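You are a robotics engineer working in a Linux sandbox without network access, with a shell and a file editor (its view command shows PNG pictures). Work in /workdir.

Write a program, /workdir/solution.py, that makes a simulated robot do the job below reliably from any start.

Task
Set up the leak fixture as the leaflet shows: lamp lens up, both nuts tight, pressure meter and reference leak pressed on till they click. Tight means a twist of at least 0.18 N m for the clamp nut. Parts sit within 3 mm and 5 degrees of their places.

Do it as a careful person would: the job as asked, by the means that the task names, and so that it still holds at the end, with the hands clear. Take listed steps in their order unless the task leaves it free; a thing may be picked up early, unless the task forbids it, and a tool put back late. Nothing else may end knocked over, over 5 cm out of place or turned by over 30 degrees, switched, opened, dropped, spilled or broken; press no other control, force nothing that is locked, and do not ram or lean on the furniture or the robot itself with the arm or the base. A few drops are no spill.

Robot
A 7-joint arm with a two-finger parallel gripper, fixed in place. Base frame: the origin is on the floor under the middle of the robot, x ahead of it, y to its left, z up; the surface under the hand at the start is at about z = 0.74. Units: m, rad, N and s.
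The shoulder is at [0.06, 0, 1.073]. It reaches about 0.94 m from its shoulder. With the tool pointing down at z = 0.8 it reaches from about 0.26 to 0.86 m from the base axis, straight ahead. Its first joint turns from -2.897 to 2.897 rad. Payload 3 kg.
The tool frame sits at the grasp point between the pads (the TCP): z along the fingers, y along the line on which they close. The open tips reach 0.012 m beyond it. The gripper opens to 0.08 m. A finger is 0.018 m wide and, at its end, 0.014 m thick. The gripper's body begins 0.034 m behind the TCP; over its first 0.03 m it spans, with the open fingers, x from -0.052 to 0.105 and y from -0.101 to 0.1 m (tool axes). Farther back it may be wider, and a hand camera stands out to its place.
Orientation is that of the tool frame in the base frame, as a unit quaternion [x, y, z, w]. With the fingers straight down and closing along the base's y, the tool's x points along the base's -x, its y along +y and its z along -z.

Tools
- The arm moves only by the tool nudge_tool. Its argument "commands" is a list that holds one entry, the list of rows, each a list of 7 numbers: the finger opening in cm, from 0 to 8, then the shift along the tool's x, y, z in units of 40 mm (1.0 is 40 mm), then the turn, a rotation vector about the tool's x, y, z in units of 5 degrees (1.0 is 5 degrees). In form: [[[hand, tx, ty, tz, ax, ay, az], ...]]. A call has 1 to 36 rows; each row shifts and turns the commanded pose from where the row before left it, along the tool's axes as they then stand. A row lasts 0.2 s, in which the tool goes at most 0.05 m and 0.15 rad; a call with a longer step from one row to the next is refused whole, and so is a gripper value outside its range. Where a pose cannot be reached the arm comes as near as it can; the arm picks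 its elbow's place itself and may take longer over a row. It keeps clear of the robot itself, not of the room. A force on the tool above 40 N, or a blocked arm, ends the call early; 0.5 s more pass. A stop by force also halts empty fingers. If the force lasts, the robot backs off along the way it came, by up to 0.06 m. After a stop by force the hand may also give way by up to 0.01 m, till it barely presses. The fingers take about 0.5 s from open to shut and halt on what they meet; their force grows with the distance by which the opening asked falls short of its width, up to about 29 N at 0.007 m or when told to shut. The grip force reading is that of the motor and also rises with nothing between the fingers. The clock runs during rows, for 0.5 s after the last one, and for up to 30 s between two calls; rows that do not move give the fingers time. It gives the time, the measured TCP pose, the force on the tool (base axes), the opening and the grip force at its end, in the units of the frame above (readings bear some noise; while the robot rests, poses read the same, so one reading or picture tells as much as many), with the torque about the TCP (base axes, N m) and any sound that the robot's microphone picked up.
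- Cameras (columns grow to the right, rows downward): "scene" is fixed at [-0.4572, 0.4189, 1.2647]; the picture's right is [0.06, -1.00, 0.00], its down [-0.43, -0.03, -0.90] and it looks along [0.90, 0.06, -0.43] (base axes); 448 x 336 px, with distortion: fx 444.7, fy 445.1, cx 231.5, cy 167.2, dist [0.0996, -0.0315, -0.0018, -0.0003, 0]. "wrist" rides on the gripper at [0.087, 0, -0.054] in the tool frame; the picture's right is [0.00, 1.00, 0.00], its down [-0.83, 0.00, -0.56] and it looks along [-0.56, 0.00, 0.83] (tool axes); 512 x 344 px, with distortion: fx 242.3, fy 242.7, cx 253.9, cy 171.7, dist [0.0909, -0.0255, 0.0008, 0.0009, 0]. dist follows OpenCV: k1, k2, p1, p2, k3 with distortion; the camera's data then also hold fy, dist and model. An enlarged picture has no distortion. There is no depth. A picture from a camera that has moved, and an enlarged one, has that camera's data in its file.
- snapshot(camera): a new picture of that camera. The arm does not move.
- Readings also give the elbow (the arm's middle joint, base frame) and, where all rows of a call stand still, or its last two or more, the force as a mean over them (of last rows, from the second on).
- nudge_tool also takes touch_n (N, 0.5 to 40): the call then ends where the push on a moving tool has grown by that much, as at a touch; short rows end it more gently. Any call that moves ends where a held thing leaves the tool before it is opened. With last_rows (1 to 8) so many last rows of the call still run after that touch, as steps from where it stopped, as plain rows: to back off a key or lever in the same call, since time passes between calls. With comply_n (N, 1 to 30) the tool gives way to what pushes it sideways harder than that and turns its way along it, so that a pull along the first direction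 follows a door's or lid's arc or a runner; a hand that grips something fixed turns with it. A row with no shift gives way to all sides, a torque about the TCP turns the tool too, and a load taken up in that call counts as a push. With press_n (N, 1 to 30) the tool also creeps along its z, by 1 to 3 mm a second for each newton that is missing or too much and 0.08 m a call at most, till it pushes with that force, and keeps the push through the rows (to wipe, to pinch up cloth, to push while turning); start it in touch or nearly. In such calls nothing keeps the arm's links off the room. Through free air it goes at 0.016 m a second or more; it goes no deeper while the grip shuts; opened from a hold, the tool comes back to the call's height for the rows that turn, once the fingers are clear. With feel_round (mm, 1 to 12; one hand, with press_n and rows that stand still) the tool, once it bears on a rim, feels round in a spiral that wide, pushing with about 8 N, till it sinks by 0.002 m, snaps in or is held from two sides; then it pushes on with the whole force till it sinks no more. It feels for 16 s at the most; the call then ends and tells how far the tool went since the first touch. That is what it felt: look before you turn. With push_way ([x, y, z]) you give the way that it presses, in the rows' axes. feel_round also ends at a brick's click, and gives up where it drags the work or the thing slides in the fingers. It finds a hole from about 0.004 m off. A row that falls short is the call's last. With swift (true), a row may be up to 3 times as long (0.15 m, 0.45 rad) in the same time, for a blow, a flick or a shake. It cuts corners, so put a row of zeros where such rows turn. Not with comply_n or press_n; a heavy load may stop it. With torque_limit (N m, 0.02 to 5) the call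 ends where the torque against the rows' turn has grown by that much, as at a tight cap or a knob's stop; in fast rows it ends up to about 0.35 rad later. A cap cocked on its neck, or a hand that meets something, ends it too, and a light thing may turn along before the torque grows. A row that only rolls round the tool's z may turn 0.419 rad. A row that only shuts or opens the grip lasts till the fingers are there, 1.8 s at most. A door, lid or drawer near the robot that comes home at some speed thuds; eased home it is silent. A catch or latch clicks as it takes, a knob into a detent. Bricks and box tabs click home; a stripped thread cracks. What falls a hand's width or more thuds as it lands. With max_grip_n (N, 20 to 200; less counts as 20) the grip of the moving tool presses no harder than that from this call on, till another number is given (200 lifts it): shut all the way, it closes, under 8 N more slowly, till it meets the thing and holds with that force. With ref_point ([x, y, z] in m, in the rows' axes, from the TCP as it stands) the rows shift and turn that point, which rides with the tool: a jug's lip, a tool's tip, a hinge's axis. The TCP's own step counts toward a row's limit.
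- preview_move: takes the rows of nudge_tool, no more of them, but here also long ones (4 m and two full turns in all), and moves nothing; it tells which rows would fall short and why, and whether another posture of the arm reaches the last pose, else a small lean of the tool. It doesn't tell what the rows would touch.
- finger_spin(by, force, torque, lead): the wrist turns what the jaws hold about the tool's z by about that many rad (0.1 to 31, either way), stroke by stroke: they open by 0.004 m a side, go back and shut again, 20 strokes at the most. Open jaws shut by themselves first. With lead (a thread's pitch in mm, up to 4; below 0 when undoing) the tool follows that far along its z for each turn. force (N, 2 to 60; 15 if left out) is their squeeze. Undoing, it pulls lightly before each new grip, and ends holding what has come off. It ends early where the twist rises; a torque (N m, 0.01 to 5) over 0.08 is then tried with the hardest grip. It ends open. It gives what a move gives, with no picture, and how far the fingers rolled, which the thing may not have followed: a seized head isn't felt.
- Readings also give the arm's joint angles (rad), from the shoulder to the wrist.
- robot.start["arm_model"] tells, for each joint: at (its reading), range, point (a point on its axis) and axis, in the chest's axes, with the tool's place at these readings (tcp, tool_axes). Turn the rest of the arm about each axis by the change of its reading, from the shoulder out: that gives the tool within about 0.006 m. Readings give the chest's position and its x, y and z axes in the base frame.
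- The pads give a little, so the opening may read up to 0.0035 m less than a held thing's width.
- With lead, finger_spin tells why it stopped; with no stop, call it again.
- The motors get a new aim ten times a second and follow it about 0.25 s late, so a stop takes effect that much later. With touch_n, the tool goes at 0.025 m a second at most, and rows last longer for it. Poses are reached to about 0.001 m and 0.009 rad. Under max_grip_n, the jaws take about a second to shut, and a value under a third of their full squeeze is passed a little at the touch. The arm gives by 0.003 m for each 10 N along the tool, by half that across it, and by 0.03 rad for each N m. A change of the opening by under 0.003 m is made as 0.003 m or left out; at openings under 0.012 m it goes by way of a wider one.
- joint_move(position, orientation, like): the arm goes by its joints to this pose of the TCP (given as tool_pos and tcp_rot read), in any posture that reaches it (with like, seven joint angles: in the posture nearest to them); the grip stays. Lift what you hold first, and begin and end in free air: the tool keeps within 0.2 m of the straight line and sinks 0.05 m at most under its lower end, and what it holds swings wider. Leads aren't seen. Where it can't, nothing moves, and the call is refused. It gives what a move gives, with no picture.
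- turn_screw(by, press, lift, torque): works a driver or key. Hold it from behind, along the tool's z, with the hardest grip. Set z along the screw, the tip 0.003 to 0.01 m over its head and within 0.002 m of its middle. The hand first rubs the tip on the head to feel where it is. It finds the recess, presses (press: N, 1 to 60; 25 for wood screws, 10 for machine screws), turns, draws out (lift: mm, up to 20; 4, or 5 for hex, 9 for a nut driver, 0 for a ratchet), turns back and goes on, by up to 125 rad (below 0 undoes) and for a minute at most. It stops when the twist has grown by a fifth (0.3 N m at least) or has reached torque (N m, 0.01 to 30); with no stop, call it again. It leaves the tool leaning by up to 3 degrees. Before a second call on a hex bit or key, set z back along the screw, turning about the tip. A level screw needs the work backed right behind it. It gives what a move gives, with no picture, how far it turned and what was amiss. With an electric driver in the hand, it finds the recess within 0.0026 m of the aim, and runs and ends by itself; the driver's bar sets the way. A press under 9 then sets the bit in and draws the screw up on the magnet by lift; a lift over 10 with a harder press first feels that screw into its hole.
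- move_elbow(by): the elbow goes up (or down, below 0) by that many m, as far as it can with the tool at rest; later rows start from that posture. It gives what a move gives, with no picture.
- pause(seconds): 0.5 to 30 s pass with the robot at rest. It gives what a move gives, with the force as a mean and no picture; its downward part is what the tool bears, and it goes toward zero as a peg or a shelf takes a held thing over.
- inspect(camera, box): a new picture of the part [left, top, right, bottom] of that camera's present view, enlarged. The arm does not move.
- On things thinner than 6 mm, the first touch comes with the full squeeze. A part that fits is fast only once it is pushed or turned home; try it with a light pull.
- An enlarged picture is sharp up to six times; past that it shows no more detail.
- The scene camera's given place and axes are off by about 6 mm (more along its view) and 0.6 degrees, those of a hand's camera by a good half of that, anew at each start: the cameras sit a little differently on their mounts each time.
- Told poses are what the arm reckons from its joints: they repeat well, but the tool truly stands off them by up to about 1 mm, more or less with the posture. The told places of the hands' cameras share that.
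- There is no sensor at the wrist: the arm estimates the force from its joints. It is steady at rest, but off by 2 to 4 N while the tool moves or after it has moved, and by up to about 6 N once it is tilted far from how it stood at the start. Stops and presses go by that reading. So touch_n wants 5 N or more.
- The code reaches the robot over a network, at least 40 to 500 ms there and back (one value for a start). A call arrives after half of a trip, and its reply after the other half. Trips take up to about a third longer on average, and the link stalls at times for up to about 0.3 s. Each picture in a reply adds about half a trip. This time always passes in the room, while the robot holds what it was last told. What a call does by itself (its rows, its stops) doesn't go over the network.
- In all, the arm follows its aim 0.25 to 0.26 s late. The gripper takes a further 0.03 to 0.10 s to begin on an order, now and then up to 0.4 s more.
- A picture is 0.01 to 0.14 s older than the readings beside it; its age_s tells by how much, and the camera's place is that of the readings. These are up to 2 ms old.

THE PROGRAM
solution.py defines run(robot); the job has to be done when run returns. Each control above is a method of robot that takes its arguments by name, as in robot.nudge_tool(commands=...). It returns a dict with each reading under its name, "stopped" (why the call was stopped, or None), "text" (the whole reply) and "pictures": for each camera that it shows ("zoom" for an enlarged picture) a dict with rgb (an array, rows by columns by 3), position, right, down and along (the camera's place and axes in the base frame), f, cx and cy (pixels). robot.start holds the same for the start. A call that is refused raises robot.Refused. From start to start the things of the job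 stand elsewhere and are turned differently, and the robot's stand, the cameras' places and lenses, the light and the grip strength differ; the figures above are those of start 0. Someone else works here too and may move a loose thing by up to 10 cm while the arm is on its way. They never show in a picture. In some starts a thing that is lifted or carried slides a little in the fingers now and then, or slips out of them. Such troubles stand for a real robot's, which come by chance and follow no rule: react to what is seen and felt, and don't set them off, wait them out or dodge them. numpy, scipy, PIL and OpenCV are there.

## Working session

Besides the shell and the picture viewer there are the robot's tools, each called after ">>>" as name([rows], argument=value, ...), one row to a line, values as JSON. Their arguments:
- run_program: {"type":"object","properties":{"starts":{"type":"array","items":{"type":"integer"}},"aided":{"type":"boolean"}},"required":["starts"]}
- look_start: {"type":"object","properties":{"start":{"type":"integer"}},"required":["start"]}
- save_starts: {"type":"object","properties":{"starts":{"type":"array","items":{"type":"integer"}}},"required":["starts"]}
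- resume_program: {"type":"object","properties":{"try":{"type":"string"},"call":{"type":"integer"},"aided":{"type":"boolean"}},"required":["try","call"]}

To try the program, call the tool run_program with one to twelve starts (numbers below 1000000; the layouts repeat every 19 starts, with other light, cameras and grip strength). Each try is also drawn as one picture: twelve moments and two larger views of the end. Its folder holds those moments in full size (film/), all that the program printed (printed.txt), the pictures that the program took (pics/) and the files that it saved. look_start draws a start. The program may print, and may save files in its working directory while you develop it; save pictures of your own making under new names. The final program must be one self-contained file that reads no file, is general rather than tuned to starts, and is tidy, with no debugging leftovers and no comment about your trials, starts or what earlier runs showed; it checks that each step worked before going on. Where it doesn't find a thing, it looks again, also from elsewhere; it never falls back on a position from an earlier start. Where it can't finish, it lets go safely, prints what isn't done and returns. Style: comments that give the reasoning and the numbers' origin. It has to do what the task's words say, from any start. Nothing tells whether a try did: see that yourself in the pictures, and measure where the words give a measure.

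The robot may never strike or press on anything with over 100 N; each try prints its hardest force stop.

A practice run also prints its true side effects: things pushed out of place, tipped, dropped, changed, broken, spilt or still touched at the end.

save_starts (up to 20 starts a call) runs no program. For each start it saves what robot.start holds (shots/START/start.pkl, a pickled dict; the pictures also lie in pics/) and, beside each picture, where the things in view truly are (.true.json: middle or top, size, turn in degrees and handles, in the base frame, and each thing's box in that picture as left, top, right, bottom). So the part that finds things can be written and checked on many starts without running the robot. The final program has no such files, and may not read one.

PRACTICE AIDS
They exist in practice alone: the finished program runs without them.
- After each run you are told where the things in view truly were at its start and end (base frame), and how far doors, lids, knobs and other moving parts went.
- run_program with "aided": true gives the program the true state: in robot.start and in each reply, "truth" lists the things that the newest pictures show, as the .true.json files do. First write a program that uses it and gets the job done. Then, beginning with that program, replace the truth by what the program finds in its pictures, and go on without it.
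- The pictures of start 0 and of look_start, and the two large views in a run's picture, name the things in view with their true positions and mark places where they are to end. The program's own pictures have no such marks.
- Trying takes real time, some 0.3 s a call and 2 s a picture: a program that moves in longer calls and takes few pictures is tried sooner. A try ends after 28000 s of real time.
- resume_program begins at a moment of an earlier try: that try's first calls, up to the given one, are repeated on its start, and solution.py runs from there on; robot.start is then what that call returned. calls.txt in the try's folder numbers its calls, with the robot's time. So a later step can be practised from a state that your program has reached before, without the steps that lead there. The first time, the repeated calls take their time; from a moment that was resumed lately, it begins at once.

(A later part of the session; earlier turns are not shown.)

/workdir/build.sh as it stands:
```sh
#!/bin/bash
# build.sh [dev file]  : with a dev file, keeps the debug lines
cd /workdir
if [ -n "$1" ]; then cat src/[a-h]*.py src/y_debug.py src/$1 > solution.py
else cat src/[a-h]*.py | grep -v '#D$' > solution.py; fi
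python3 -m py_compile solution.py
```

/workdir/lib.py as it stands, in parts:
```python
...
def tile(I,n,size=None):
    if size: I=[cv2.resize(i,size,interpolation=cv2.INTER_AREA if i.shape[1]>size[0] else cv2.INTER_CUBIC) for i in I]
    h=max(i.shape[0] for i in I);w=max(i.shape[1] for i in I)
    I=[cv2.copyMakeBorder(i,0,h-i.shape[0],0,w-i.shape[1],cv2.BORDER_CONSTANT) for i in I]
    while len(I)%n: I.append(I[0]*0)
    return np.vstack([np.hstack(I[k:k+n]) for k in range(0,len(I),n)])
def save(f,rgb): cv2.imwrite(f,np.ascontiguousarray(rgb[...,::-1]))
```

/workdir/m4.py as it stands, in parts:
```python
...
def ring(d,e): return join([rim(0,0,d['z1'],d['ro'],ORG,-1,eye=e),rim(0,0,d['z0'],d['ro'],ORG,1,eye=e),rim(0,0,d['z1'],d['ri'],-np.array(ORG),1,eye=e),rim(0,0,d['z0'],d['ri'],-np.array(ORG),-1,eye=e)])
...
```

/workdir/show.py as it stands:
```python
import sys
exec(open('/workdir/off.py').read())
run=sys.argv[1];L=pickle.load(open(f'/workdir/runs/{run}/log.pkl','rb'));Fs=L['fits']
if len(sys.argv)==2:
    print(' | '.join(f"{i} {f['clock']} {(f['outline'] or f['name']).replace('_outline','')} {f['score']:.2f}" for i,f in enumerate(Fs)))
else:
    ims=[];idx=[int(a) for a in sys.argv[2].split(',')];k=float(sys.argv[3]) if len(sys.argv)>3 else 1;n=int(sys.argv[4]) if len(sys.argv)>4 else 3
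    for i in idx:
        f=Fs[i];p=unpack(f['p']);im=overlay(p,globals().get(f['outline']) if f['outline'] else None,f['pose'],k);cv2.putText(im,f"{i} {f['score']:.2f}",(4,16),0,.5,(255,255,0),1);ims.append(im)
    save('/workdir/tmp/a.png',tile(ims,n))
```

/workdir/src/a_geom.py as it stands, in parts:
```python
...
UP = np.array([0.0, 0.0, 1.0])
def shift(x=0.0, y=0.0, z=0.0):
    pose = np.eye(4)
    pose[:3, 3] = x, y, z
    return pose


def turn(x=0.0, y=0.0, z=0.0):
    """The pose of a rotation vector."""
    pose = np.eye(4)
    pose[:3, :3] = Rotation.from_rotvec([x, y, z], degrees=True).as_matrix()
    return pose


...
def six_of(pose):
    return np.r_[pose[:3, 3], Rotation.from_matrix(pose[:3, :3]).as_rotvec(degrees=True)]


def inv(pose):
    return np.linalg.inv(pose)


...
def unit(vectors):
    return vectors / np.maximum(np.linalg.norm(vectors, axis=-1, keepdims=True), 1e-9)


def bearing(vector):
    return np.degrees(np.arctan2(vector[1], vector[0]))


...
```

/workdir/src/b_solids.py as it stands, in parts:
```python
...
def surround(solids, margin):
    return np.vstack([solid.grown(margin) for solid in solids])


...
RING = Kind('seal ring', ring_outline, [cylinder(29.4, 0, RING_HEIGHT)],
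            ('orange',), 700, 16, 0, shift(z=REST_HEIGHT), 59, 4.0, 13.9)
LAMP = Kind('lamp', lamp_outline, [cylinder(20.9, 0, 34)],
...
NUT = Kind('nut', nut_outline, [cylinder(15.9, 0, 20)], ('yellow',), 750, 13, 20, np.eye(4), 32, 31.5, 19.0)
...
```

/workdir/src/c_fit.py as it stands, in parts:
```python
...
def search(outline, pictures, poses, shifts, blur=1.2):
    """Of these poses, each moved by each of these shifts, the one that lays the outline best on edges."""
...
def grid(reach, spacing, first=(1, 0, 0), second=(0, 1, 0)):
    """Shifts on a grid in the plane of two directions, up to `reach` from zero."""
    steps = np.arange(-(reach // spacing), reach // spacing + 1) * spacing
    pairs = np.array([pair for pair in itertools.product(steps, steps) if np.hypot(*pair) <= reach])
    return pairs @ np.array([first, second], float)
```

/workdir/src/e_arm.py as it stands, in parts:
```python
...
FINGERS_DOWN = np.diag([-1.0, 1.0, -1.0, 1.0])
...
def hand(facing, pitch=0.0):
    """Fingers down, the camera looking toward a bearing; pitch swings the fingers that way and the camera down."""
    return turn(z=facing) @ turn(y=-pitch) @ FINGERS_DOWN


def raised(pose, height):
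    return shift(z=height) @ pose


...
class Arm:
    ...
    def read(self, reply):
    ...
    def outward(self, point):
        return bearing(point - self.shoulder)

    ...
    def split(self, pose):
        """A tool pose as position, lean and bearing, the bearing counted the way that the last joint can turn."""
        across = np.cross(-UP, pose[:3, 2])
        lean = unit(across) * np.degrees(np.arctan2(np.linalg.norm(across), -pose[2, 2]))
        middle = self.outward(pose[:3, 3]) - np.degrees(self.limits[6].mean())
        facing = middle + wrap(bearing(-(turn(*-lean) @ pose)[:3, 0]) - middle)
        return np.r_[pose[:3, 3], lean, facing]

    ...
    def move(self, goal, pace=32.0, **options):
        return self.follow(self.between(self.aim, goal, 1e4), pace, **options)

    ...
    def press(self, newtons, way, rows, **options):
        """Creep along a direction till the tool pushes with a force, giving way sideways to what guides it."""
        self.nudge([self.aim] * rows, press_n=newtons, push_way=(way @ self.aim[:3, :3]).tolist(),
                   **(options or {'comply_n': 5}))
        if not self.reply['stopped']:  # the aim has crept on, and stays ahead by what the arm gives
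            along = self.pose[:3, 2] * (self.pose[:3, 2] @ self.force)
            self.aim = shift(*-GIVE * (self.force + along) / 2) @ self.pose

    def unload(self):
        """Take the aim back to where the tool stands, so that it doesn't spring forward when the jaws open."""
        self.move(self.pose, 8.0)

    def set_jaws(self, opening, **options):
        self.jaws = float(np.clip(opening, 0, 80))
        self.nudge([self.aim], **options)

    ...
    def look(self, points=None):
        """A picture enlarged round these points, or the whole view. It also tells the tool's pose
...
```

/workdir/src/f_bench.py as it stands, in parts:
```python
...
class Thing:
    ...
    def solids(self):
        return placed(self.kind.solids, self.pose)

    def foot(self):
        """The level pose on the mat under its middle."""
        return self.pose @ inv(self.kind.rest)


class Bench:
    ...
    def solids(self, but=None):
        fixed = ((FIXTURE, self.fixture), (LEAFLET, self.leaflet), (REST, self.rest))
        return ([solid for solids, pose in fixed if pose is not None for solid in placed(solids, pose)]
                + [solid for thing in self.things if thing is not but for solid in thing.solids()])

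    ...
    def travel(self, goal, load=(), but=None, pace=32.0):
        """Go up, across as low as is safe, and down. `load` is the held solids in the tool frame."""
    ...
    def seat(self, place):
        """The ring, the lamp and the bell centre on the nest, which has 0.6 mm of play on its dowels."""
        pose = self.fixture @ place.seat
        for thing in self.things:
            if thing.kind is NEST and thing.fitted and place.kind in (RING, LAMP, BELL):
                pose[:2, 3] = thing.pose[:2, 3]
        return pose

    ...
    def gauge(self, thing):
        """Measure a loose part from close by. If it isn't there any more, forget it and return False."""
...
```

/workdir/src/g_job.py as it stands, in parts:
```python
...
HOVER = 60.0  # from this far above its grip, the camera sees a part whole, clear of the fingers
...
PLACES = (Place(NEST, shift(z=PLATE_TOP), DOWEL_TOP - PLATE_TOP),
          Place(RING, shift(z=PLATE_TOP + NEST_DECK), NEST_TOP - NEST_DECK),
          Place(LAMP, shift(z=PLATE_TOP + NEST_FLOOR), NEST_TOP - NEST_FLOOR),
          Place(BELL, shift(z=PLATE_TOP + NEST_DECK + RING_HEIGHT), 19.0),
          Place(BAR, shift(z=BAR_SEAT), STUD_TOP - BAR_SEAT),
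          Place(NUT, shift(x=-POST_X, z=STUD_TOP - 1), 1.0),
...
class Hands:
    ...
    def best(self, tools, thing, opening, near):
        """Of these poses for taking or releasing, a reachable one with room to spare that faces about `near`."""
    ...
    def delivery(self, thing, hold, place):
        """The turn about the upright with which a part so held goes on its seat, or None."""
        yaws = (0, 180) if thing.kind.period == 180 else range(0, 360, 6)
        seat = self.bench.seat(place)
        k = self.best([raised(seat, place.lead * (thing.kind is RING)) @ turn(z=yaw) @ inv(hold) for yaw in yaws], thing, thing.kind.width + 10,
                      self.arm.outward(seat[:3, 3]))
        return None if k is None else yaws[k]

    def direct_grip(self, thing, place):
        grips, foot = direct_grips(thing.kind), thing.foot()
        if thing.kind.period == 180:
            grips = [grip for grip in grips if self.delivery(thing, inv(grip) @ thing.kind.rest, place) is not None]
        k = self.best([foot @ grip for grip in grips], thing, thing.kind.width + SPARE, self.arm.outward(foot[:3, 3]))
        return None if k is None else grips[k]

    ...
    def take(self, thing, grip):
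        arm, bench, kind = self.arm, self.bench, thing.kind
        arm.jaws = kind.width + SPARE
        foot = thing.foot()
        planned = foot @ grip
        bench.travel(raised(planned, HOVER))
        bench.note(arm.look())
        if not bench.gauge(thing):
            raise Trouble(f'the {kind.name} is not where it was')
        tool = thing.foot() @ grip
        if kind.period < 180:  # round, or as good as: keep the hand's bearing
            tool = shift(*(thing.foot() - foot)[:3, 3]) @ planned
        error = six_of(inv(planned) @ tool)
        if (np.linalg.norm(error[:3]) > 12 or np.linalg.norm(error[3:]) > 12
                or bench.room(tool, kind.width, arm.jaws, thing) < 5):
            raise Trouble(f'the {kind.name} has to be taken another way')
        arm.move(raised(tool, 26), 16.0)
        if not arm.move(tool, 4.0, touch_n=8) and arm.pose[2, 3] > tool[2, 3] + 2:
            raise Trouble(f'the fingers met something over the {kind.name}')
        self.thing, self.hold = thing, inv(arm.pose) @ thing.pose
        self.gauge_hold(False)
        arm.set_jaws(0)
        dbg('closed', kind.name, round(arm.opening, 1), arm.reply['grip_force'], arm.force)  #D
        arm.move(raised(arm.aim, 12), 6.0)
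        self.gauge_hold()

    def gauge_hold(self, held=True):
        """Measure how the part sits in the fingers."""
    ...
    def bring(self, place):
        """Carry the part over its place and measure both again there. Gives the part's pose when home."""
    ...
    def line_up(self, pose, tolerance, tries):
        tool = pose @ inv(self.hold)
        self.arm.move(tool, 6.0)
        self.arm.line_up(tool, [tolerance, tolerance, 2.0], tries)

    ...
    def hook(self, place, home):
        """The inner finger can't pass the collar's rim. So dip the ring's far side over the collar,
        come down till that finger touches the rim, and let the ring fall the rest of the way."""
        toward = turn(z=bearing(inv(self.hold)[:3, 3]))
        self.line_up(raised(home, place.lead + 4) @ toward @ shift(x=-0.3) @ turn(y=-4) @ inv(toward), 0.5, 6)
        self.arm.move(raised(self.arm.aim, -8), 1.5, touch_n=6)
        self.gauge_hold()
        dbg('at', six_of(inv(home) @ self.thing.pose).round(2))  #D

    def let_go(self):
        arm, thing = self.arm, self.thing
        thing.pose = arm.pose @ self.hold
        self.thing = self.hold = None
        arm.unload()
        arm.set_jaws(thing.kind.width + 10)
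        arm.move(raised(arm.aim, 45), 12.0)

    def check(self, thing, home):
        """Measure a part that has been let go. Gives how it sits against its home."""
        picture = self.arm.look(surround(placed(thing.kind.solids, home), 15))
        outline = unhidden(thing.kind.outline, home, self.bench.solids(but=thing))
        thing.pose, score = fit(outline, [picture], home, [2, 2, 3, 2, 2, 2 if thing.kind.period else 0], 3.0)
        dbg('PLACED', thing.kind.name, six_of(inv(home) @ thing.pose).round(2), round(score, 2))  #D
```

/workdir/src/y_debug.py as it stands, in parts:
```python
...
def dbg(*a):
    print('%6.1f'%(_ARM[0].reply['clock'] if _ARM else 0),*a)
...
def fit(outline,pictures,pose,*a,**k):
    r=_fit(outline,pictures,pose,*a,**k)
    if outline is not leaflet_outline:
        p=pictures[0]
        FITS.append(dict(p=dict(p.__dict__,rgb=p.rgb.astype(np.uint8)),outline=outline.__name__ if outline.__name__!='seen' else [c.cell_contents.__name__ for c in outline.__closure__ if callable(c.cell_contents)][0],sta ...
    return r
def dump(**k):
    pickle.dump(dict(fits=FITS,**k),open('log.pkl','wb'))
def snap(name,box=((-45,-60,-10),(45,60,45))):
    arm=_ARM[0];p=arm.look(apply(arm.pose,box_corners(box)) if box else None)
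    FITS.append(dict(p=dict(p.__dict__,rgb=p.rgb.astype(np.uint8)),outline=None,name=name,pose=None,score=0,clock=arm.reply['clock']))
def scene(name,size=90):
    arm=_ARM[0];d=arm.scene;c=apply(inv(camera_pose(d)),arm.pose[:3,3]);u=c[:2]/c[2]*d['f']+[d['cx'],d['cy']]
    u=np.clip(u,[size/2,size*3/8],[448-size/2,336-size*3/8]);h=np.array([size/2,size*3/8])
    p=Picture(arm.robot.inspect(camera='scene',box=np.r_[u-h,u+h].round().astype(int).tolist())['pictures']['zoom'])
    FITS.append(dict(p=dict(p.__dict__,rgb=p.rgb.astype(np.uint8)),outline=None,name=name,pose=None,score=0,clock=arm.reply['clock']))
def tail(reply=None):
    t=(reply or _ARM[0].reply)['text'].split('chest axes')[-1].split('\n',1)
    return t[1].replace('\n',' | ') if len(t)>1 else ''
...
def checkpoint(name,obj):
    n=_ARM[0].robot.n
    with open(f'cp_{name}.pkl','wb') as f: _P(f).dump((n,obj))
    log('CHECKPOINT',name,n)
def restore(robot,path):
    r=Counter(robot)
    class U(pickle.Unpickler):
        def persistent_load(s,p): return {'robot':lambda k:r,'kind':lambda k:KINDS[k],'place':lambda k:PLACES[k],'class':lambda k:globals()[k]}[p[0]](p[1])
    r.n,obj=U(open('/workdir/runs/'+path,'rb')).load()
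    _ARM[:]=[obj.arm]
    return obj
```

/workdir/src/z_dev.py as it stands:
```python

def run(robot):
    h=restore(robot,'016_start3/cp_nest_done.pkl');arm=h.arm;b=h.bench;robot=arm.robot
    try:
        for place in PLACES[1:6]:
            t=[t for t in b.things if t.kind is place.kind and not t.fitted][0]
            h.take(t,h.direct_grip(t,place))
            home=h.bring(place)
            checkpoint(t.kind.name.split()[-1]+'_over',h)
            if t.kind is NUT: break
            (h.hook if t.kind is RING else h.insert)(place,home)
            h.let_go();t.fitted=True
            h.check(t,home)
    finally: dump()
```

```bash
cd /workdir && tail -5 runs/023_start3/log.txt | cut -c1-400; python3 -c "
from lib import *
import glob
f=sorted(glob.glob('runs/023_start3/film/*'))
print(f[-3:])
save('tmp/a.png',tile([cv2.imread(x)[...,::-1] for x in f[-2:]],2))"
```

```text
  88.4 #63 nudge_tool {} 1 -> 90.5 0.0038 39.4 [0.6, -0.3, 0.9] [0.01, 0.08, -0.04] 
  90.5 #64 nudge_tool {} 3 -> 92.0 0.0036 39.3 [0.7, -0.7, -0.4] [0.11, 0.12, 0.02] 
  92.0 travel [ 64  64  67 127 147 126]
  92.0 #66 nudge_tool {} 22 -> 95.5 0.0 30.5 [0.4, 0.1, 0.3] [-0.02, 0.2, -0.01] stopped in row 6: the held thing left the tool; the commanded pose is now the measured one
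  95.5 stop [209.8 110.7  20.7  -0.2   0.5 -36. ] [0.4 0.1 0.3]
['runs/023_start3/film/09_95s.png', 'runs/023_start3/film/10_96s.png', 'runs/023_start3/film/11_96s.png']
```

View /workdir/tmp/a.png

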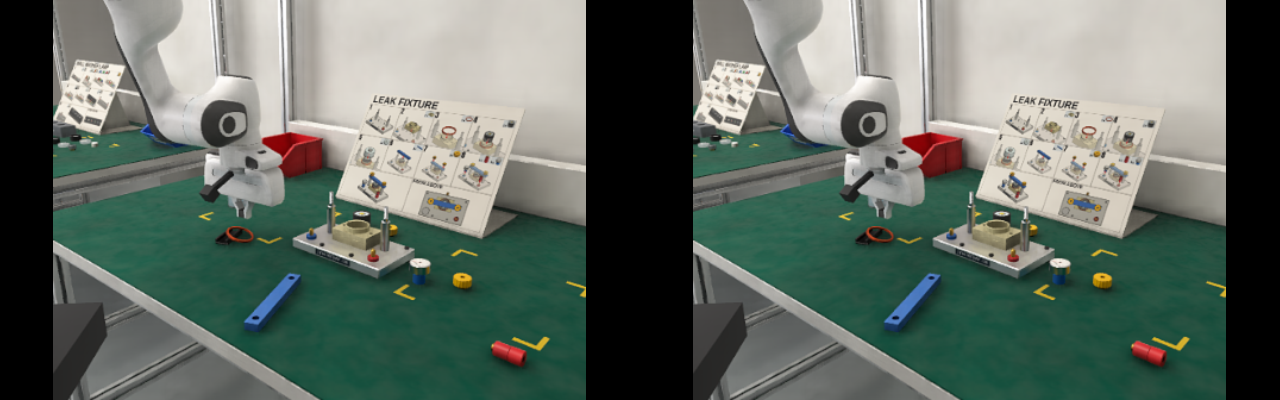

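```bash
cd /workdir
sed -i 's/59, 4.0, 13.9)/59, 4.0, 13.4)/' src/b_solids.py && sed -i 's/        arm.set_jaws(0)$/        arm.set_jaws(0, max_grip_n=20 if kind is RING else 200)/' src/g_job.py && ./build.sh z_dev.py
```

```text
(no output)
```

>>> resume_program(try="016_start3", call=55)

```text
start 3: the program crashed; ended at 99 s after 11 calls; force stops 0; side effects: none; picture: runs/024_start3/film.png
truly, at the start (base frame, m): nylon nest middle [0.435, 0.562, 0.758], turned 105.0 degrees; seal ring middle [0.341, 0.476, 0.755], turned 159.0 degrees; deck lamp middle [0.638, 0.524, 0.757], turned 95.0 degrees; test bell middle [0.342, 0.7, 0.755], turned -1.0 degrees; clamp bar middle [0.448, 0.191, 0.747], turned -113.0 degrees; pressure meter middle [0.708, 0.251, 0.759], turned -64.0 degrees; reference leak middle [0.776, 0.021, 0.751], turned 136.0 degrees; clamp nut middle [0.695, 0.471, 0.75], turned -168.0 degrees; clamp nut middle [0.779, 0.228, 0.75], turned 172.0 degrees; seal rest middle [0.341, 0.476, 0.746], turned 69.0 degrees
truly, at the end (base frame, m): nylon nest middle [0.612, 0.399, 0.778], turned 135.0 degrees; seal ring middle [0.594, 0.417, 0.795], turned 116.0 degrees; deck lamp middle [0.638, 0.524, 0.757], turned 95.0 degrees; test bell middle [0.342, 0.7, 0.755], turned -1.0 degrees; clamp bar middle [0.448, 0.191, 0.747], turned -113.0 degrees; pressure meter middle [0.708, 0.251, 0.759], turned -64.0 degrees; reference leak middle [0.776, 0.021, 0.751], turned 136.0 degrees; clamp nut middle [0.695, 0.471, 0.75], turned -168.0 degrees; clamp nut middle [0.779, 0.228, 0.75], turned 172.0 degrees; seal rest middle [0.341, 0.476, 0.746], turned 69.0 degrees; leaflet middle [0.811, 0.655, 0.873], turned -45.0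 degrees
  81.9 gauge seal ring [ 2.32  1.47 -1.16  0.    0.    0.  ] 1.0
  88.5 hold [ -0.5  -26.36  13.84] [-0.42  0.38  0.12  0.11  0.63  0.  ] 0.98 17.6
  91.2 closed seal ring 4.1 20.1 [ 0.7 -0.1  0.9]
  92.8 hold [ -0.16 -26.66  13.29] [ 0.39 -0.02  0.    1.19 -0.2  -0.  ] 1.0 4.1
Traceback (most recent call last):
  File "solution.py", line 1312, in run
    home=h.bring(place)
  File "solution.py", line 1204, in bring
    bench.travel(over @ inv(self.hold), placed(thing.kind.solids, self.hold), thing, 24.0)
    ~~~~~~~~~~~~^^^^^^^^^^^^^^^^^^^^^^^^^^^^^^^^^^^^^^^^^^^^^^^^^^^^^^^^^^^^^^^^^^^^^^^^^^
  File "solution.py", line 942, in travel
    raise Trouble('the arm was stopped on its way')
<run_path>.Trouble: the arm was stopped on its way
```

```bash
cd /workdir && tail -5 runs/024_start3/log.txt | cut -c1-400; grep -A1 'travel \[ 6' runs/022_start3/log.txt | cut -c1-200; python3 -c "
from lib import *
import glob
f=sorted(glob.glob('runs/024_start3/film/*'))
print(f)
save('tmp/a.png',tile([cv2.imread(x)[100:330,150:480,::-1] for x in f[-6:]],3))"
```

```text
  88.5 #63 nudge_tool {'max_grip_n': 20} 1 -> 91.2 0.0041 20.1 [0.7, -0.1, 0.9] [0.03, 0.08, -0.04] 
  91.2 #64 nudge_tool {} 3 -> 92.8 0.0041 20.0 [-0.6, -0.2, -0.8] [0.13, -0.07, -0.06] 
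  92.8 travel [ 64  64  67 127 147 126]
  92.8 #66 nudge_tool {} 22 -> 98.6 0.0 30.5 [-0.2, -0.3, -0.4] [-0.01, 0.07, 0.08] stopped in row 18: the held thing left the tool; the commanded pose is now the measured one
  98.6 stop [ 18.3  11.8 -54.1   0.1   0.2  -3.6] [-0.2 -0.3 -0.4]
  92.2 travel [ 64  64  67 127 146 133]
  92.2 #66 nudge_tool {} 22 -> 99.0 0.0036 38.8 [0.7, -0.9, 0.9] [0.14, 0.13, -0.1] 
['runs/024_start3/film/00_77s.png', 'runs/024_start3/film/01_77s.png', 'runs/024_start3/film/02_82s.png', 'runs/024_start3/film/03_82s.png', 'runs/024_start3/film/04_82s.png', 'runs/024_start3/film/05_88s.png', 'runs/024_start3/film/06_88s.png', 'runs/024_start3/film/07_99s.png', 'runs/024_start3/film/08_99s.png', 'runs/024_start3/film/09_99s.png', 'runs/024_start3/film/10_99s.png', 'runs/024_start3/film/11_99s.png']
```

View /workdir/tmp/a.png

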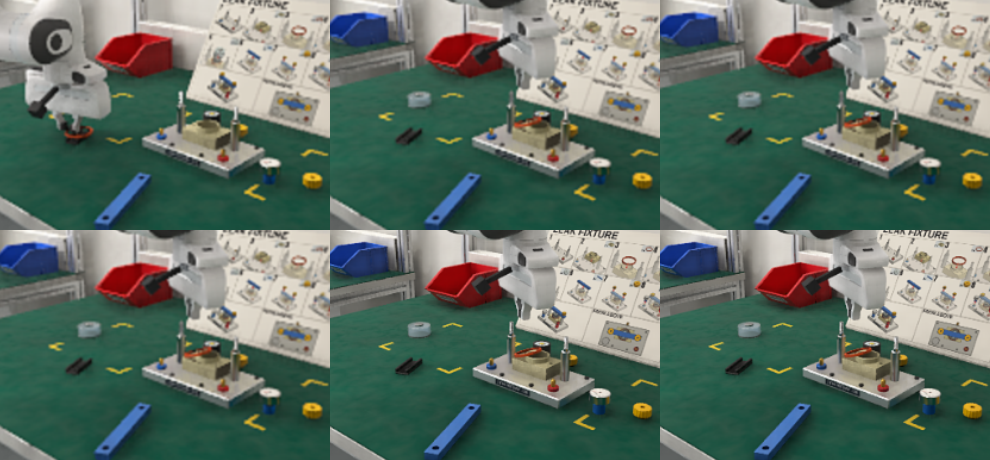

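```bash
cd /workdir && cp src/z_dev.py tmp/z_seq.py
cat > src/z_dev.py <<'EOF'

def run(robot):
    h=restore(robot,'016_start3/cp_nest_done.pkl');arm=h.arm;b=h.bench;robot=arm.robot
    try:
        for place in (PLACES[3],PLACES[1]):
            t=[t for t in b.things if t.kind is place.kind and not t.fitted][0]
            h.take(t,h.direct_grip(t,place))
            g=arm.aim
            for k in range(8):
                ok=arm.move(shift(-30,-30,60)@g,24.) and arm.move(g,24.)
                h.gauge_hold()
                if not ok: print(tail());break
            arm.move(raised(g,-12),4.);h.let_go()
    finally: dump()
EOF
./build.sh z_dev.py
```

```text
(no output)
```

>>> resume_program(try="016_start3", call=55)

```text
start 3: the program ran to its end; ended at 177 s after 66 calls; force stops 0; side effects: none; picture: runs/025_start3/film.png
truly, at the start (base frame, m): nylon nest middle [0.435, 0.562, 0.758], turned 105.0 degrees; seal ring middle [0.341, 0.476, 0.755], turned 159.0 degrees; deck lamp middle [0.638, 0.524, 0.757], turned 95.0 degrees; test bell middle [0.342, 0.7, 0.755], turned -1.0 degrees; clamp bar middle [0.448, 0.191, 0.747], turned -113.0 degrees; pressure meter middle [0.708, 0.251, 0.759], turned -64.0 degrees; reference leak middle [0.776, 0.021, 0.751], turned 136.0 degrees; clamp nut middle [0.695, 0.471, 0.75], turned -168.0 degrees; clamp nut middle [0.779, 0.228, 0.75], turned 172.0 degrees; seal rest middle [0.341, 0.476, 0.746], turned 69.0 degrees
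truly, at the end (base frame, m): nylon nest middle [0.612, 0.399, 0.778], turned 135.0 degrees; seal ring middle [0.336, 0.476, 0.755], turned 161.0 degrees; deck lamp middle [0.638, 0.524, 0.757], turned 95.0 degrees; test bell middle [0.343, 0.701, 0.755], turned -9.0 degrees; clamp bar middle [0.448, 0.191, 0.747], turned -113.0 degrees; pressure meter middle [0.708, 0.251, 0.759], turned -64.0 degrees; reference leak middle [0.776, 0.021, 0.751], turned 136.0 degrees; clamp nut middle [0.695, 0.471, 0.75], turned -168.0 degrees; clamp nut middle [0.779, 0.228, 0.75], turned 172.0 degrees; seal rest middle [0.341, 0.476, 0.746], turned 68.0 degrees
  82.9 gauge bell [3.7  0.83 0.25 0.   0.   0.  ] 0.97
  88.7 hold [-1.69  0.76 22.2 ] [-0.48  0.61  0.09 -0.02 -1.14  0.  ] 1.0 72.4
  91.3 closed bell 57.0 39.4 [ 0.3 -0.3  0.9]
  92.8 hold [-1.69  0.04 22.01] [-0.01 -0.73 -0.19 -0.03  0.04 -0.  ] 1.0 57.0
  97.1 hold [-1.7   0.04 22.02] [-0.02  0.    0.    0.   -0.01  0.  ] 1.0 57.0
 101.3 hold [-1.69  0.04 22.01] [ 0.    0.   -0.01  0.    0.02  0.  ] 1.0 57.0
 105.6 hold [-1.69  0.04 22.01] [ 0.    0.   -0.    0.01  0.    0.  ] 1.0 57.0
 109.8 hold [-1.72  0.04 22.02] [-0.02 -0.    0.01  0.   -0.02 -0.  ] 1.0 57.0
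 114.2 hold [-1.72  0.04 22.02] [-0.01  0.   -0.   -0.    0.01  0.  ] 1.0 57.0
 119.0 hold [-2.67  0.04 21.69] [-1.06  0.   -0.34  0.01  0.26 -0.  ] 1.0 56.6
 123.2 hold [-2.7   0.07 21.71] [-0.03  0.02  0.02 -0.01  0.01  0.  ] 1.0 56.6
 127.4 hold [-2.72  0.07 21.73] [-0.02  0.01  0.01  0.02 -0.    0.  ] 1.0 56.6
 137.1 gauge seal ring [ 2.49  1.36 -1.31  0.    0.    0.  ] 1.0
 143.7 hold [ -0.18 -25.84  13.57] [-0.2   0.42 -0.11 -0.07  0.56 -0.  ] 0.98 17.6
 146.6 closed seal ring 4.1 20.2 [0.  0.9 0.7]
 148.2 hold [ -0.07 -26.64  12.6 ] [ 0.13 -0.42 -0.22  1.66 -0.14  0.  ] 1.0 4.1
 152.5 hold [ -0.09 -26.67  12.72] [-0.03 -0.02  0.14  0.05  0.09  0.  ] 0.96 4.1
 156.7 hold [  0.02 -26.46  12.85] [ 0.1   0.07 -0.16 -0.63  0.03  0.  ] 0.96 4.1
 161.0 hold [  0.05 -26.44  12.86] [ 0.05 -0.03 -0.09 -0.21 -0.06  0.  ] 1.0 4.1
 165.3 hold [  0.06 -26.44  12.9 ] [ 0.01 -0.02  0.01 -0.07  0.02 -0.  ] 0.98 4.1
 169.9 hold [  0.06 -26.44  12.9 ] [-0.  0. -0. -0. -0.  0.] 0.0 0.0
stopped in row 4: the held thing left the tool; the commanded pose is now the measured one
```

```bash
cd /workdir
cat > src/z_dev.py <<'EOF'

def run(robot):
    h=restore(robot,'016_start3/cp_nest_done.pkl');arm=h.arm;b=h.bench;robot=arm.robot
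    try:
        place=PLACES[1];t=[t for t in b.things if t.kind is place.kind][0]
        ry=bearing(b.rest[:3,0])
        grips=[shift(z=13.4+14)@hand(ry+f)@shift(y=s*27) for f in (0,180) for s in (1,-1)]
        grip=grips[h.best([t.foot()@g for g in grips],t,14,arm.outward(t.pose[:3,3]))]
        arm.jaws=13;b.travel(raised(t.foot()@grip,HOVER));b.gauge(t)
        tool=t.foot()@grip;out=unit((tool-t.pose)[:3,3]*[1,1,0])
        arm.move(raised(tool,20),16.);arm.move(tool,4.,touch_n=6)
        h.thing,h.hold=t,inv(arm.pose)@t.pose;h.gauge_hold()
        arm.move(shift(*12*out)@arm.aim,3.);h.hold=h.hold@shift(*inv(t.pose)[:3,:3]@out*-2.5);h.gauge_hold()
        arm.move(raised(arm.aim,-(h.hold[2,3]-9.5)),1.5,touch_n=6);print(tail());snap('deep')
        arm.set_jaws(0,max_grip_n=20);h.hold=inv(arm.pose)@t.pose;h.gauge_hold()
        arm.move(raised(arm.aim,12),6.);h.gauge_hold()
        checkpoint('ring_held',h)
        g=arm.aim
        for k in range(10):
            ok=arm.move(shift(-30,-30,60)@g,24.) and arm.move(g,24.)
            h.gauge_hold()
            if not ok: print(tail());break
    finally: dump()
EOF
./build.sh z_dev.py
```

```text
(no output)
```

>>> resume_program(try="016_start3", call=55)

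```text
start 3: the program ran to its end; ended at 141 s after 43 calls; force stops 0; side effects: wj seal is still touched; picture: runs/026_start3/film.png
truly, at the start (base frame, m): nylon nest middle [0.435, 0.562, 0.758], turned 105.0 degrees; seal ring middle [0.341, 0.476, 0.755], turned 159.0 degrees; deck lamp middle [0.638, 0.524, 0.757], turned 95.0 degrees; test bell middle [0.342, 0.7, 0.755], turned -1.0 degrees; clamp bar middle [0.448, 0.191, 0.747], turned -113.0 degrees; pressure meter middle [0.708, 0.251, 0.759], turned -64.0 degrees; reference leak middle [0.776, 0.021, 0.751], turned 136.0 degrees; clamp nut middle [0.695, 0.471, 0.75], turned -168.0 degrees; clamp nut middle [0.779, 0.228, 0.75], turned 172.0 degrees; seal rest middle [0.341, 0.476, 0.746], turned 69.0 degrees
truly, at the end (base frame, m): nylon nest middle [0.612, 0.399, 0.778], turned 135.0 degrees; seal ring middle [0.329, 0.48, 0.767], turned 154.0 degrees; deck lamp middle [0.638, 0.524, 0.757], turned 95.0 degrees; clamp bar middle [0.448, 0.191, 0.747], turned -113.0 degrees; pressure meter middle [0.708, 0.251, 0.759], turned -64.0 degrees; reference leak middle [0.776, 0.021, 0.751], turned 136.0 degrees; clamp nut middle [0.695, 0.471, 0.75], turned -168.0 degrees; clamp nut middle [0.779, 0.228, 0.75], turned 172.0 degrees; seal rest middle [0.341, 0.476, 0.746], turned 69.0 degrees
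  81.8 gauge seal ring [ 2.5   1.43 -1.12  0.    0.    0.  ] 1.0
  86.7 hold [ -0.38 -25.8   14.36] [-0.39  0.52  0.43  0.12  0.63  0.  ] 0.98 12.7
  89.6 hold [ -0.36 -30.16  14.24] [-0.01 -1.83 -0.06  0.14  0.07 -0.  ] 0.96 12.7

  94.9 hold [ -0.28 -26.75   9.71] [-0.32  3.92  0.18  0.12 -0.26  0.  ] 0.96 4.3
  97.2 hold [ -0.34 -26.75   9.74] [-0.06 -0.02 -0.02 -0.11 -0.02  0.  ] 0.98 4.3
 101.5 hold [ -0.3  -26.71  10.04] [ 0.06 -0.07  0.03 -0.56 -0.14  0.  ] 0.98 4.3
 105.7 hold [ -0.33 -26.7    9.98] [-0.02  0.03 -0.03  0.08 -0.03  0.  ] 0.96 4.3
 110.0 hold [ -0.33 -26.72   9.92] [-0.    0.01  0.    0.12  0.01 -0.  ] 0.98 4.3
 114.2 hold [ -0.31 -26.72   9.84] [ 0.01  0.02 -0.02  0.14  0.02 -0.  ] 0.96 4.3
 118.5 hold [ -0.32 -26.73   9.77] [-0.    0.01 -0.03  0.08 -0.   -0.  ] 0.98 4.3
 122.7 hold [ -0.33 -26.73   9.72] [-0.01  0.02 -0.01  0.11 -0.02 -0.  ] 0.98 4.3
 127.0 hold [ -0.32 -26.73   9.71] [ 0.01 -0.01 -0.01 -0.02  0.04  0.  ] 0.98 4.3
 131.3 hold [ -0.19 -26.48   9.72] [ 0.13  0.25  0.   -0.01 -0.01 -0.  ] 0.94 4.3
 135.6 hold [ -0.21 -26.49   9.76] [-0.02 -0.01  0.03 -0.03 -0.01  0.  ] 0.96 4.3
 139.8 hold [ -0.17 -26.49   9.74] [ 0.03 -0.   -0.03 -0.01  0.03  0.  ] 0.94 4.3
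```

```bash
cd /workdir && grep CHECK runs/026_start3/log.txt; python3 - <<'EOF'
p='/workdir/src/g_job.py';s=open(p).read()
s=s.replace("raised(home, place.lead + 4) @ toward @ shift(x=-0.3) @ turn(y=-4)","raised(home, place.lead + 6) @ toward @ shift(x=-0.2) @ turn(y=-7)")
s=s.replace("raised(seat, place.lead * (thing.kind is RING))","raised(seat, (place.lead + 6) * (thing.kind is RING))")
open(p,'w').write(s)
EOF
cat > src/z_dev.py <<'EOF'

def run(robot):
    h=restore(robot,'026_start3/cp_ring_held.pkl');arm=h.arm;b=h.bench;robot=arm.robot
    try:
        for place in PLACES[1:6]:
            t=[t for t in b.things if t.kind is place.kind and not t.fitted][0]
            if h.thing is None: h.take(t,h.direct_grip(t,place))
            home=h.bring(place)
            checkpoint(t.kind.name.split()[-1]+'_over',h)
            if t.kind is NUT: break
            (h.hook if t.kind is RING else h.insert)(place,home)
            h.let_go();t.fitted=True
            h.check(t,home)
    finally: dump()
EOF
./build.sh z_dev.py
```

```text
  97.2 CHECKPOINT ring_held 68
```

>>> resume_program(try="026_start3", call=68)

```text
start 3: the program ran to its end; ended at 247 s after 88 calls; force stops 0; side effects: wj star2 is still touched; picture: runs/027_start3/film.png
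truly, at the start (base frame, m): nylon nest middle [0.435, 0.562, 0.758], turned 105.0 degrees; seal ring middle [0.341, 0.476, 0.755], turned 159.0 degrees; deck lamp middle [0.638, 0.524, 0.757], turned 95.0 degrees; test bell middle [0.342, 0.7, 0.755], turned -1.0 degrees; clamp bar middle [0.448, 0.191, 0.747], turned -113.0 degrees; pressure meter middle [0.708, 0.251, 0.759], turned -64.0 degrees; reference leak middle [0.776, 0.021, 0.751], turned 136.0 degrees; clamp nut middle [0.695, 0.471, 0.75], turned -168.0 degrees; clamp nut middle [0.779, 0.228, 0.75], turned 172.0 degrees; seal rest middle [0.341, 0.476, 0.746], turned 69.0 degrees
truly, at the end (base frame, m): nylon nest middle [0.612, 0.399, 0.778], turned 135.0 degrees; seal ring middle [0.613, 0.4, 0.788], turned 97.0 degrees; deck lamp middle [0.613, 0.399, 0.792], turned 86.0 degrees; test bell middle [0.611, 0.399, 0.806], turned -64.0 degrees; clamp bar middle [0.612, 0.4, 0.829], turned 135.0 degrees; pressure meter middle [0.708, 0.251, 0.759], turned -64.0 degrees; reference leak middle [0.776, 0.021, 0.751], turned 136.0 degrees; clamp nut middle [0.695, 0.471, 0.75], turned -168.0 degrees; clamp nut middle [0.561, 0.448, 0.877], turned 175.0 degrees; seal rest middle [0.341, 0.476, 0.746], turned 69.0 degrees; leaflet middle [0.811, 0.655, 0.873], turned -45.0 degrees
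xture [-0.56 -0.68 -0.1  -0.08  0.24 -0.01] 0.93
 111.1 hold [ -0.61 -26.72   9.86] [-0.19 -0.02 -0.13 -0.49 -0.25 -0.  ] 0.78 4.3
 111.1 at [-0.37  0.32 11.87  2.01  7.1   0.21]
 116.4 PLACED seal ring [-0.32  0.79  0.08  0.22 -0.15 -0.  ] 0.98
 119.4 gauge lamp [2.37 0.51 0.12 0.   0.   0.  ] 1.0
 125.3 hold [-1.28  1.26 37.99] [-0.96  0.07  0.51  0.01 -0.26  0.  ] 0.96 56.1
 127.9 closed lamp 40.7 38.6 [-0.3 -1.3  0.8]
 129.7 hold [-1.43  0.17 38.06] [-0.16 -1.06  0.07  0.05  0.01 -0.  ] 0.96 40.7
 133.9 hold [-1.51  0.13 38.12] [-0.06 -0.02  0.06  0.03 -0.03 -0.  ] 0.99 40.7
 133.9 fixture [-0.15 -0.06  0.07 -0.02 -0.01 -0.01] 0.87
 141.4 pressed [ 0.4 -1.1  9.1] 
 141.4 hold [-1.53  0.07 38.01] [ 0.21  0.   -0.1   0.1  -0.35 -0.  ] 0.88 40.7
 141.4 at [ 1.45  0.24  0.02  0.1  -0.36  0.13]
 147.2 PLACED lamp [-0.11 -0.91  0.86  0.09 -0.02  0.  ] 1.0
 153.0 gauge bell [3.83 0.67 0.09 0.   0.   0.  ] 0.99
 159.7 hold [-0.73  1.08 22.85] [-0.74  0.53 -0.15 -0.03 -1.1  -0.  ] 1.0 71.8
 162.3 closed bell 57.1 38.6 [-0.8 -0.8  0.1]
 163.8 hold [-0.73  0.03 22.72] [-0.02 -1.05 -0.13  0.    0.06  0.  ] 1.0 57.1
 171.9 hold [-0.78  0.02 22.75] [-0.04 -0.01  0.03  0.01 -0.03  0.  ] 1.0 57.1
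 171.9 fixture [-0.01 -0.05  0.15 -0.    0.02 -0.01] 0.92
 179.2 pressed [-4.3 -1.8 11. ] 
 179.2 hold [ 0.43 -0.05 22.15] [ 1.51 -0.06 -0.58  0.03 -0.74  0.  ] 0.77 57.1
 179.2 at [-0.68 -0.78  1.49  1.32 -0.38  0.03]
 184.8 PLACED bell [-0.29 -0.12  0.39  0.51 -0.28 -0.  ] 0.9
 188.9 gauge bar [0.01 0.05 0.08 0.   0.   0.01] 0.99
 196.8 hold [ 0.36  0.19 15.08] [-0.57  0.65 -0.06 -0.24  0.27 -0.06] 0.99 38.1
 198.9 closed bar 23.7 38.8 [-0.6  0.   1. ]
 200.5 hold [ 0.27  0.03 14.73] [-0.03 -0.18 -0.35 -0.07 -0.24  0.01] 1.0 23.7
 207.8 hold [ 0.51  0.17 14.84] [ 0.17 -0.17  0.11 -1.2   0.28 -0.14] 0.88 23.7
 207.8 fixture [-1.04  0.45 -0.43  0.06  0.11  0.08] 0.82
 217.8 pressed [-3.9 -3.  10.3] 
 217.8 hold [ 0.49  0.48 15.24] [ 0.01  0.05  0.4  -0.98 -0.11  0.02] 0.77 23.7
 217.8 at [ 1.16  1.2   0.91  1.46 -0.1   0.02]
 223.9 PLACED bar [ 0.6   0.49  0.58  0.49 -0.31 -0.16] 0.89
 228.3 gauge nut [ 1.62 -1.26  0.9   0.    0.   -0.43] 1.0
 234.4 hold [-2.22  1.25 19.54] [-1.25  0.44  0.16 -0.1  -0.91 -0.05] 0.98 45.6
 236.5 closed nut 31.2 39.0 [1.1 0.1 0.9]
 238.1 hold [-2.39  0.09 19.36] [-0.16 -1.06 -0.18  0.28 -0.02  0.12] 1.0 31.2
 244.9 hold [-2.36  0.06 19.77] [-0.17 -0.07  0.38  0.11  0.55 -1.77] 0.98 30.7
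 244.9 fixture [ 1.46  0.02 -0.01 -0.03 -0.17 -0.11] 0.98
```

```bash
cd /workdir && grep CHECK runs/027_start3/log.txt
cat > src/z_dev.py <<'EOF'

def run(robot):
    h=restore(robot,'027_start3/cp_nut_over.pkl');arm=h.arm;b=h.bench;robot=arm.robot
    try:
        place=PLACES[5];t=h.thing
        home=b.seat(place)@turn(z=h.delivery(t,h.hold,place))
        def at(tag):
            f=arm.force;tq=arm.reply['torque'];tl=tail()
            arm.look(arm.pose[None,:3,3])
            dbg(tag,six_of(inv(b.seat(place))@arm.pose@FINGERS_DOWN).round(2),f,tq,round(arm.opening,1),tl)
        h.line_up(raised(home,3),.6,4);at('over');scene('over',50)
        arm.press(8,-UP,8);at('pressed');h.gauge_hold();dbg('nut',six_of(inv(home)@t.pose).round(2));scene('pressed',50)
        checkpoint('nut_on',h)
        for by in (6,31):
            r=arm.read(robot.finger_spin(by=by,force=15,torque=.3,lead=1.25));arm.aim=arm.pose
            print([k for k in r]);at('spun');snap('spun');scene('spun',50)
    finally: dump()
EOF
./build.sh z_dev.py
```

```text
 104.0 CHECKPOINT ring_over 71
 133.9 CHECKPOINT lamp_over 91
 171.9 CHECKPOINT bell_over 112
 207.8 CHECKPOINT bar_over 134
 244.9 CHECKPOINT nut_over 156
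```

>>> resume_program(try="027_start3", call=156)

```text
start 3: the program ran to its end; ended at 353 s after 16 calls; force stops 0; side effects: none; picture: runs/028_start3/film.png
truly, at the start (base frame, m): nylon nest middle [0.435, 0.562, 0.758], turned 105.0 degrees; seal ring middle [0.341, 0.476, 0.755], turned 159.0 degrees; deck lamp middle [0.638, 0.524, 0.757], turned 95.0 degrees; test bell middle [0.342, 0.7, 0.755], turned -1.0 degrees; clamp bar middle [0.448, 0.191, 0.747], turned -113.0 degrees; pressure meter middle [0.708, 0.251, 0.759], turned -64.0 degrees; reference leak middle [0.776, 0.021, 0.751], turned 136.0 degrees; clamp nut middle [0.695, 0.471, 0.75], turned -168.0 degrees; clamp nut middle [0.779, 0.228, 0.75], turned 172.0 degrees; seal rest middle [0.341, 0.476, 0.746], turned 69.0 degrees
truly, at the end (base frame, m): nylon nest middle [0.612, 0.4, 0.778], turned 135.0 degrees; seal ring middle [0.612, 0.4, 0.788], turned 91.0 degrees; deck lamp middle [0.613, 0.399, 0.792], turned 90.0 degrees; test bell middle [0.612, 0.399, 0.806], turned -64.0 degrees; clamp bar middle [0.611, 0.4, 0.829], turned 135.0 degrees; pressure meter middle [0.708, 0.251, 0.759], turned -64.0 degrees; reference leak middle [0.776, 0.021, 0.751], turned 136.0 degrees; clamp nut middle [0.695, 0.471, 0.75], turned -168.0 degrees; clamp nut middle [0.562, 0.449, 0.848], turned -113.0 degrees; seal rest middle [0.341, 0.476, 0.746], turned 69.0 degrees; leaflet middle [0.811, 0.655, 0.873], turned -45.0 degrees
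 249.0 over [ 0.36 -2.11 23.07 -1.23  0.71 86.37] [ 0.3 -0.2 -0.3] [0.03, 0.18, -0.03] 31.1 
 253.7 pressed [-0.2  -1.2  12.45 -1.21  0.55 86.39] [-0.2  1.   7.6] [-0.14, 0.05, 0.04] 31.1 
 253.7 hold [-2.96  0.13 21.16] [-0.36  0.01  1.43 -0.42 -0.69  2.  ] 1.0 31.1
 253.7 nut [ 1.27  0.32 -8.72  0.01 -0.45 -2.1 ]
['stopped', 'text', 'clock', 'tool_pos', 'tcp_rot', 'force', 'mean force', 'torque', 'opening', 'grip_force', 'joint angles', 'elbow', 'chest position', 'chest axes', 'fingers rolled', 'strokes', 'pictures']
 284.6 spun [ -0.03   0.12  11.66  -1.35   1.26 102.61] [ 0.3  0.2 -0.1] [0.04, -0.03, -0.07] 48.4 fingers rolled: 6.004 | strokes: 4
['stopped', 'text', 'clock', 'tool_pos', 'tcp_rot', 'force', 'mean force', 'torque', 'opening', 'grip_force', 'joint angles', 'elbow', 'chest position', 'chest axes', 'fingers rolled', 'strokes', 'pictures']
 350.9 spun [ -1.53   0.86   8.21  -1.73  -0.48 -38.07] [ 0.7 -0.9  0.6] [0.11, 0.05, -0.02] 48.4 fingers rolled: 18.151 | strokes: 7
```

```bash
cd /workdir && python3 show.py 028_start3; python3 show.py 028_start3 0,1,2,3,4,6 0.8 3; grep -i spin runs/028_start3/log.txt | cut -c1-300
```

```text
0 249.0 over 0.00 | 1 253.7 nut 1.00 | 2 253.7 pressed 0.00 | 3 284.6 spun 0.00 | 4 284.6 spun 0.00 | 5 350.9 spun 0.00 | 6 350.9 spun 0.00
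 253.7 #165 finger_spin {'by': 6, 'force': 15, 'torque': 0.3, 'lead': 1.25}  -> 284.6 0.0484 0.0 [0.3, 0.2, -0.1] [0.04, -0.03, -0.07] fingers rolled: 6.004 | strokes: 4
 284.6 #169 finger_spin {'by': 31, 'force': 15, 'torque': 0.3, 'lead': 1.25}  -> 350.9 0.0484 0.1 [0.7, -0.9, 0.6] [0.11, 0.05, -0.02] fingers rolled: 18.151 | strokes: 7
```

View /workdir/tmp/a.png

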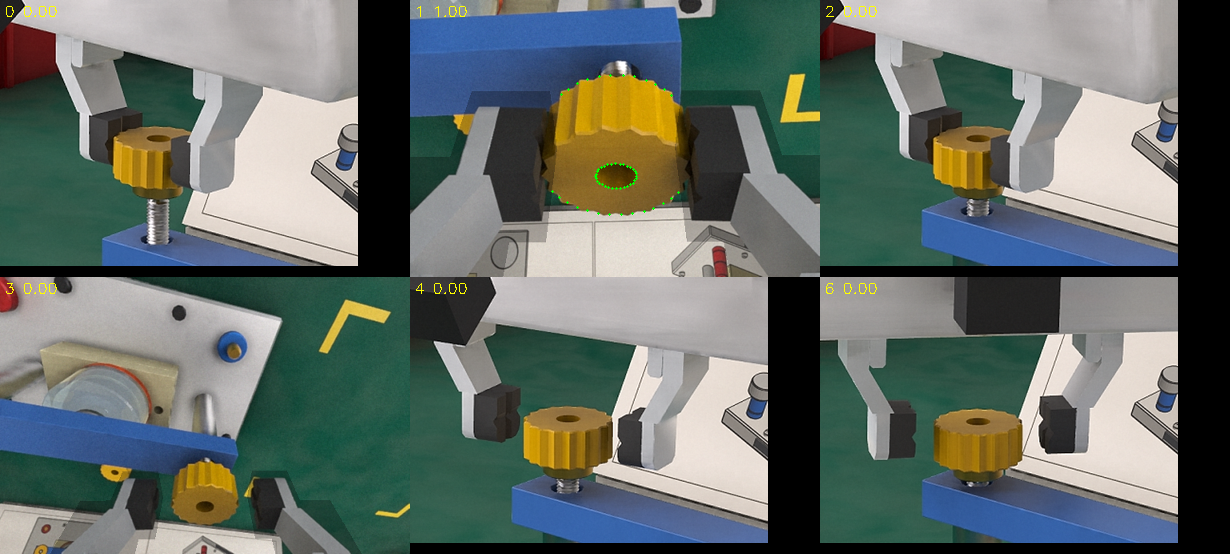

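```bash
cd /workdir && grep CHECK runs/028_start3/log.txt
cat > src/z_dev.py <<'EOF'

def run(robot):
    h=restore(robot,'028_start3/cp_nut_on.pkl');arm=h.arm;b=h.bench;robot=arm.robot
    try:
        place=PLACES[5];t=h.thing
        def at(tag):
            f=arm.force;tq=arm.reply['torque'];tl=tail()
            p=arm.look(surround(t.solids(),8))
            t.pose=search(nut_outline,[p],[t.pose@turn(z=y) for y in range(-10,10,2)],grid(5,.5,(0,0,1),(0,0,0))[::3],.4)
            t.pose,s=fit(nut_outline,[p],t.pose,[1,1,2,.5,.5,3],1.5)
            dbg(tag,six_of(inv(b.seat(place))@arm.pose@FINGERS_DOWN).round(2),'nut',(inv(b.fixture)@t.pose)[:3,3].round(2),round(s,2),f,tq,round(arm.opening,1),tl)
        arm.unload();arm.set_jaws(42);at('open')
        def centre():
            g=shift(*t.pose[:2,3],t.pose[2,3]+19.5)@hand(arm.split(arm.pose)[6])
            arm.move(g,4.);arm.line_up(g,[.6,.6,1.5],3)
        for k in range(4):
            centre()
            r=arm.read(robot.finger_spin(by=31,force=15,torque=.3,lead=1.25));arm.aim=arm.pose;arm.jaws=arm.opening
            print(r['stopped'],[k for k in r][13:]);at('spun')
            if r['stopped'] or r['fingers rolled']<10: break
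        checkpoint('nut_tight',h)
        for tq in (.3,.45,.6,.8,1.1):
            r=arm.read(robot.finger_spin(by=3,force=15,torque=tq,lead=1.25));arm.aim=arm.pose;at(tq)
    finally: dump()
EOF
./build.sh z_dev.py
```

```text
 253.7 CHECKPOINT nut_on 164
```

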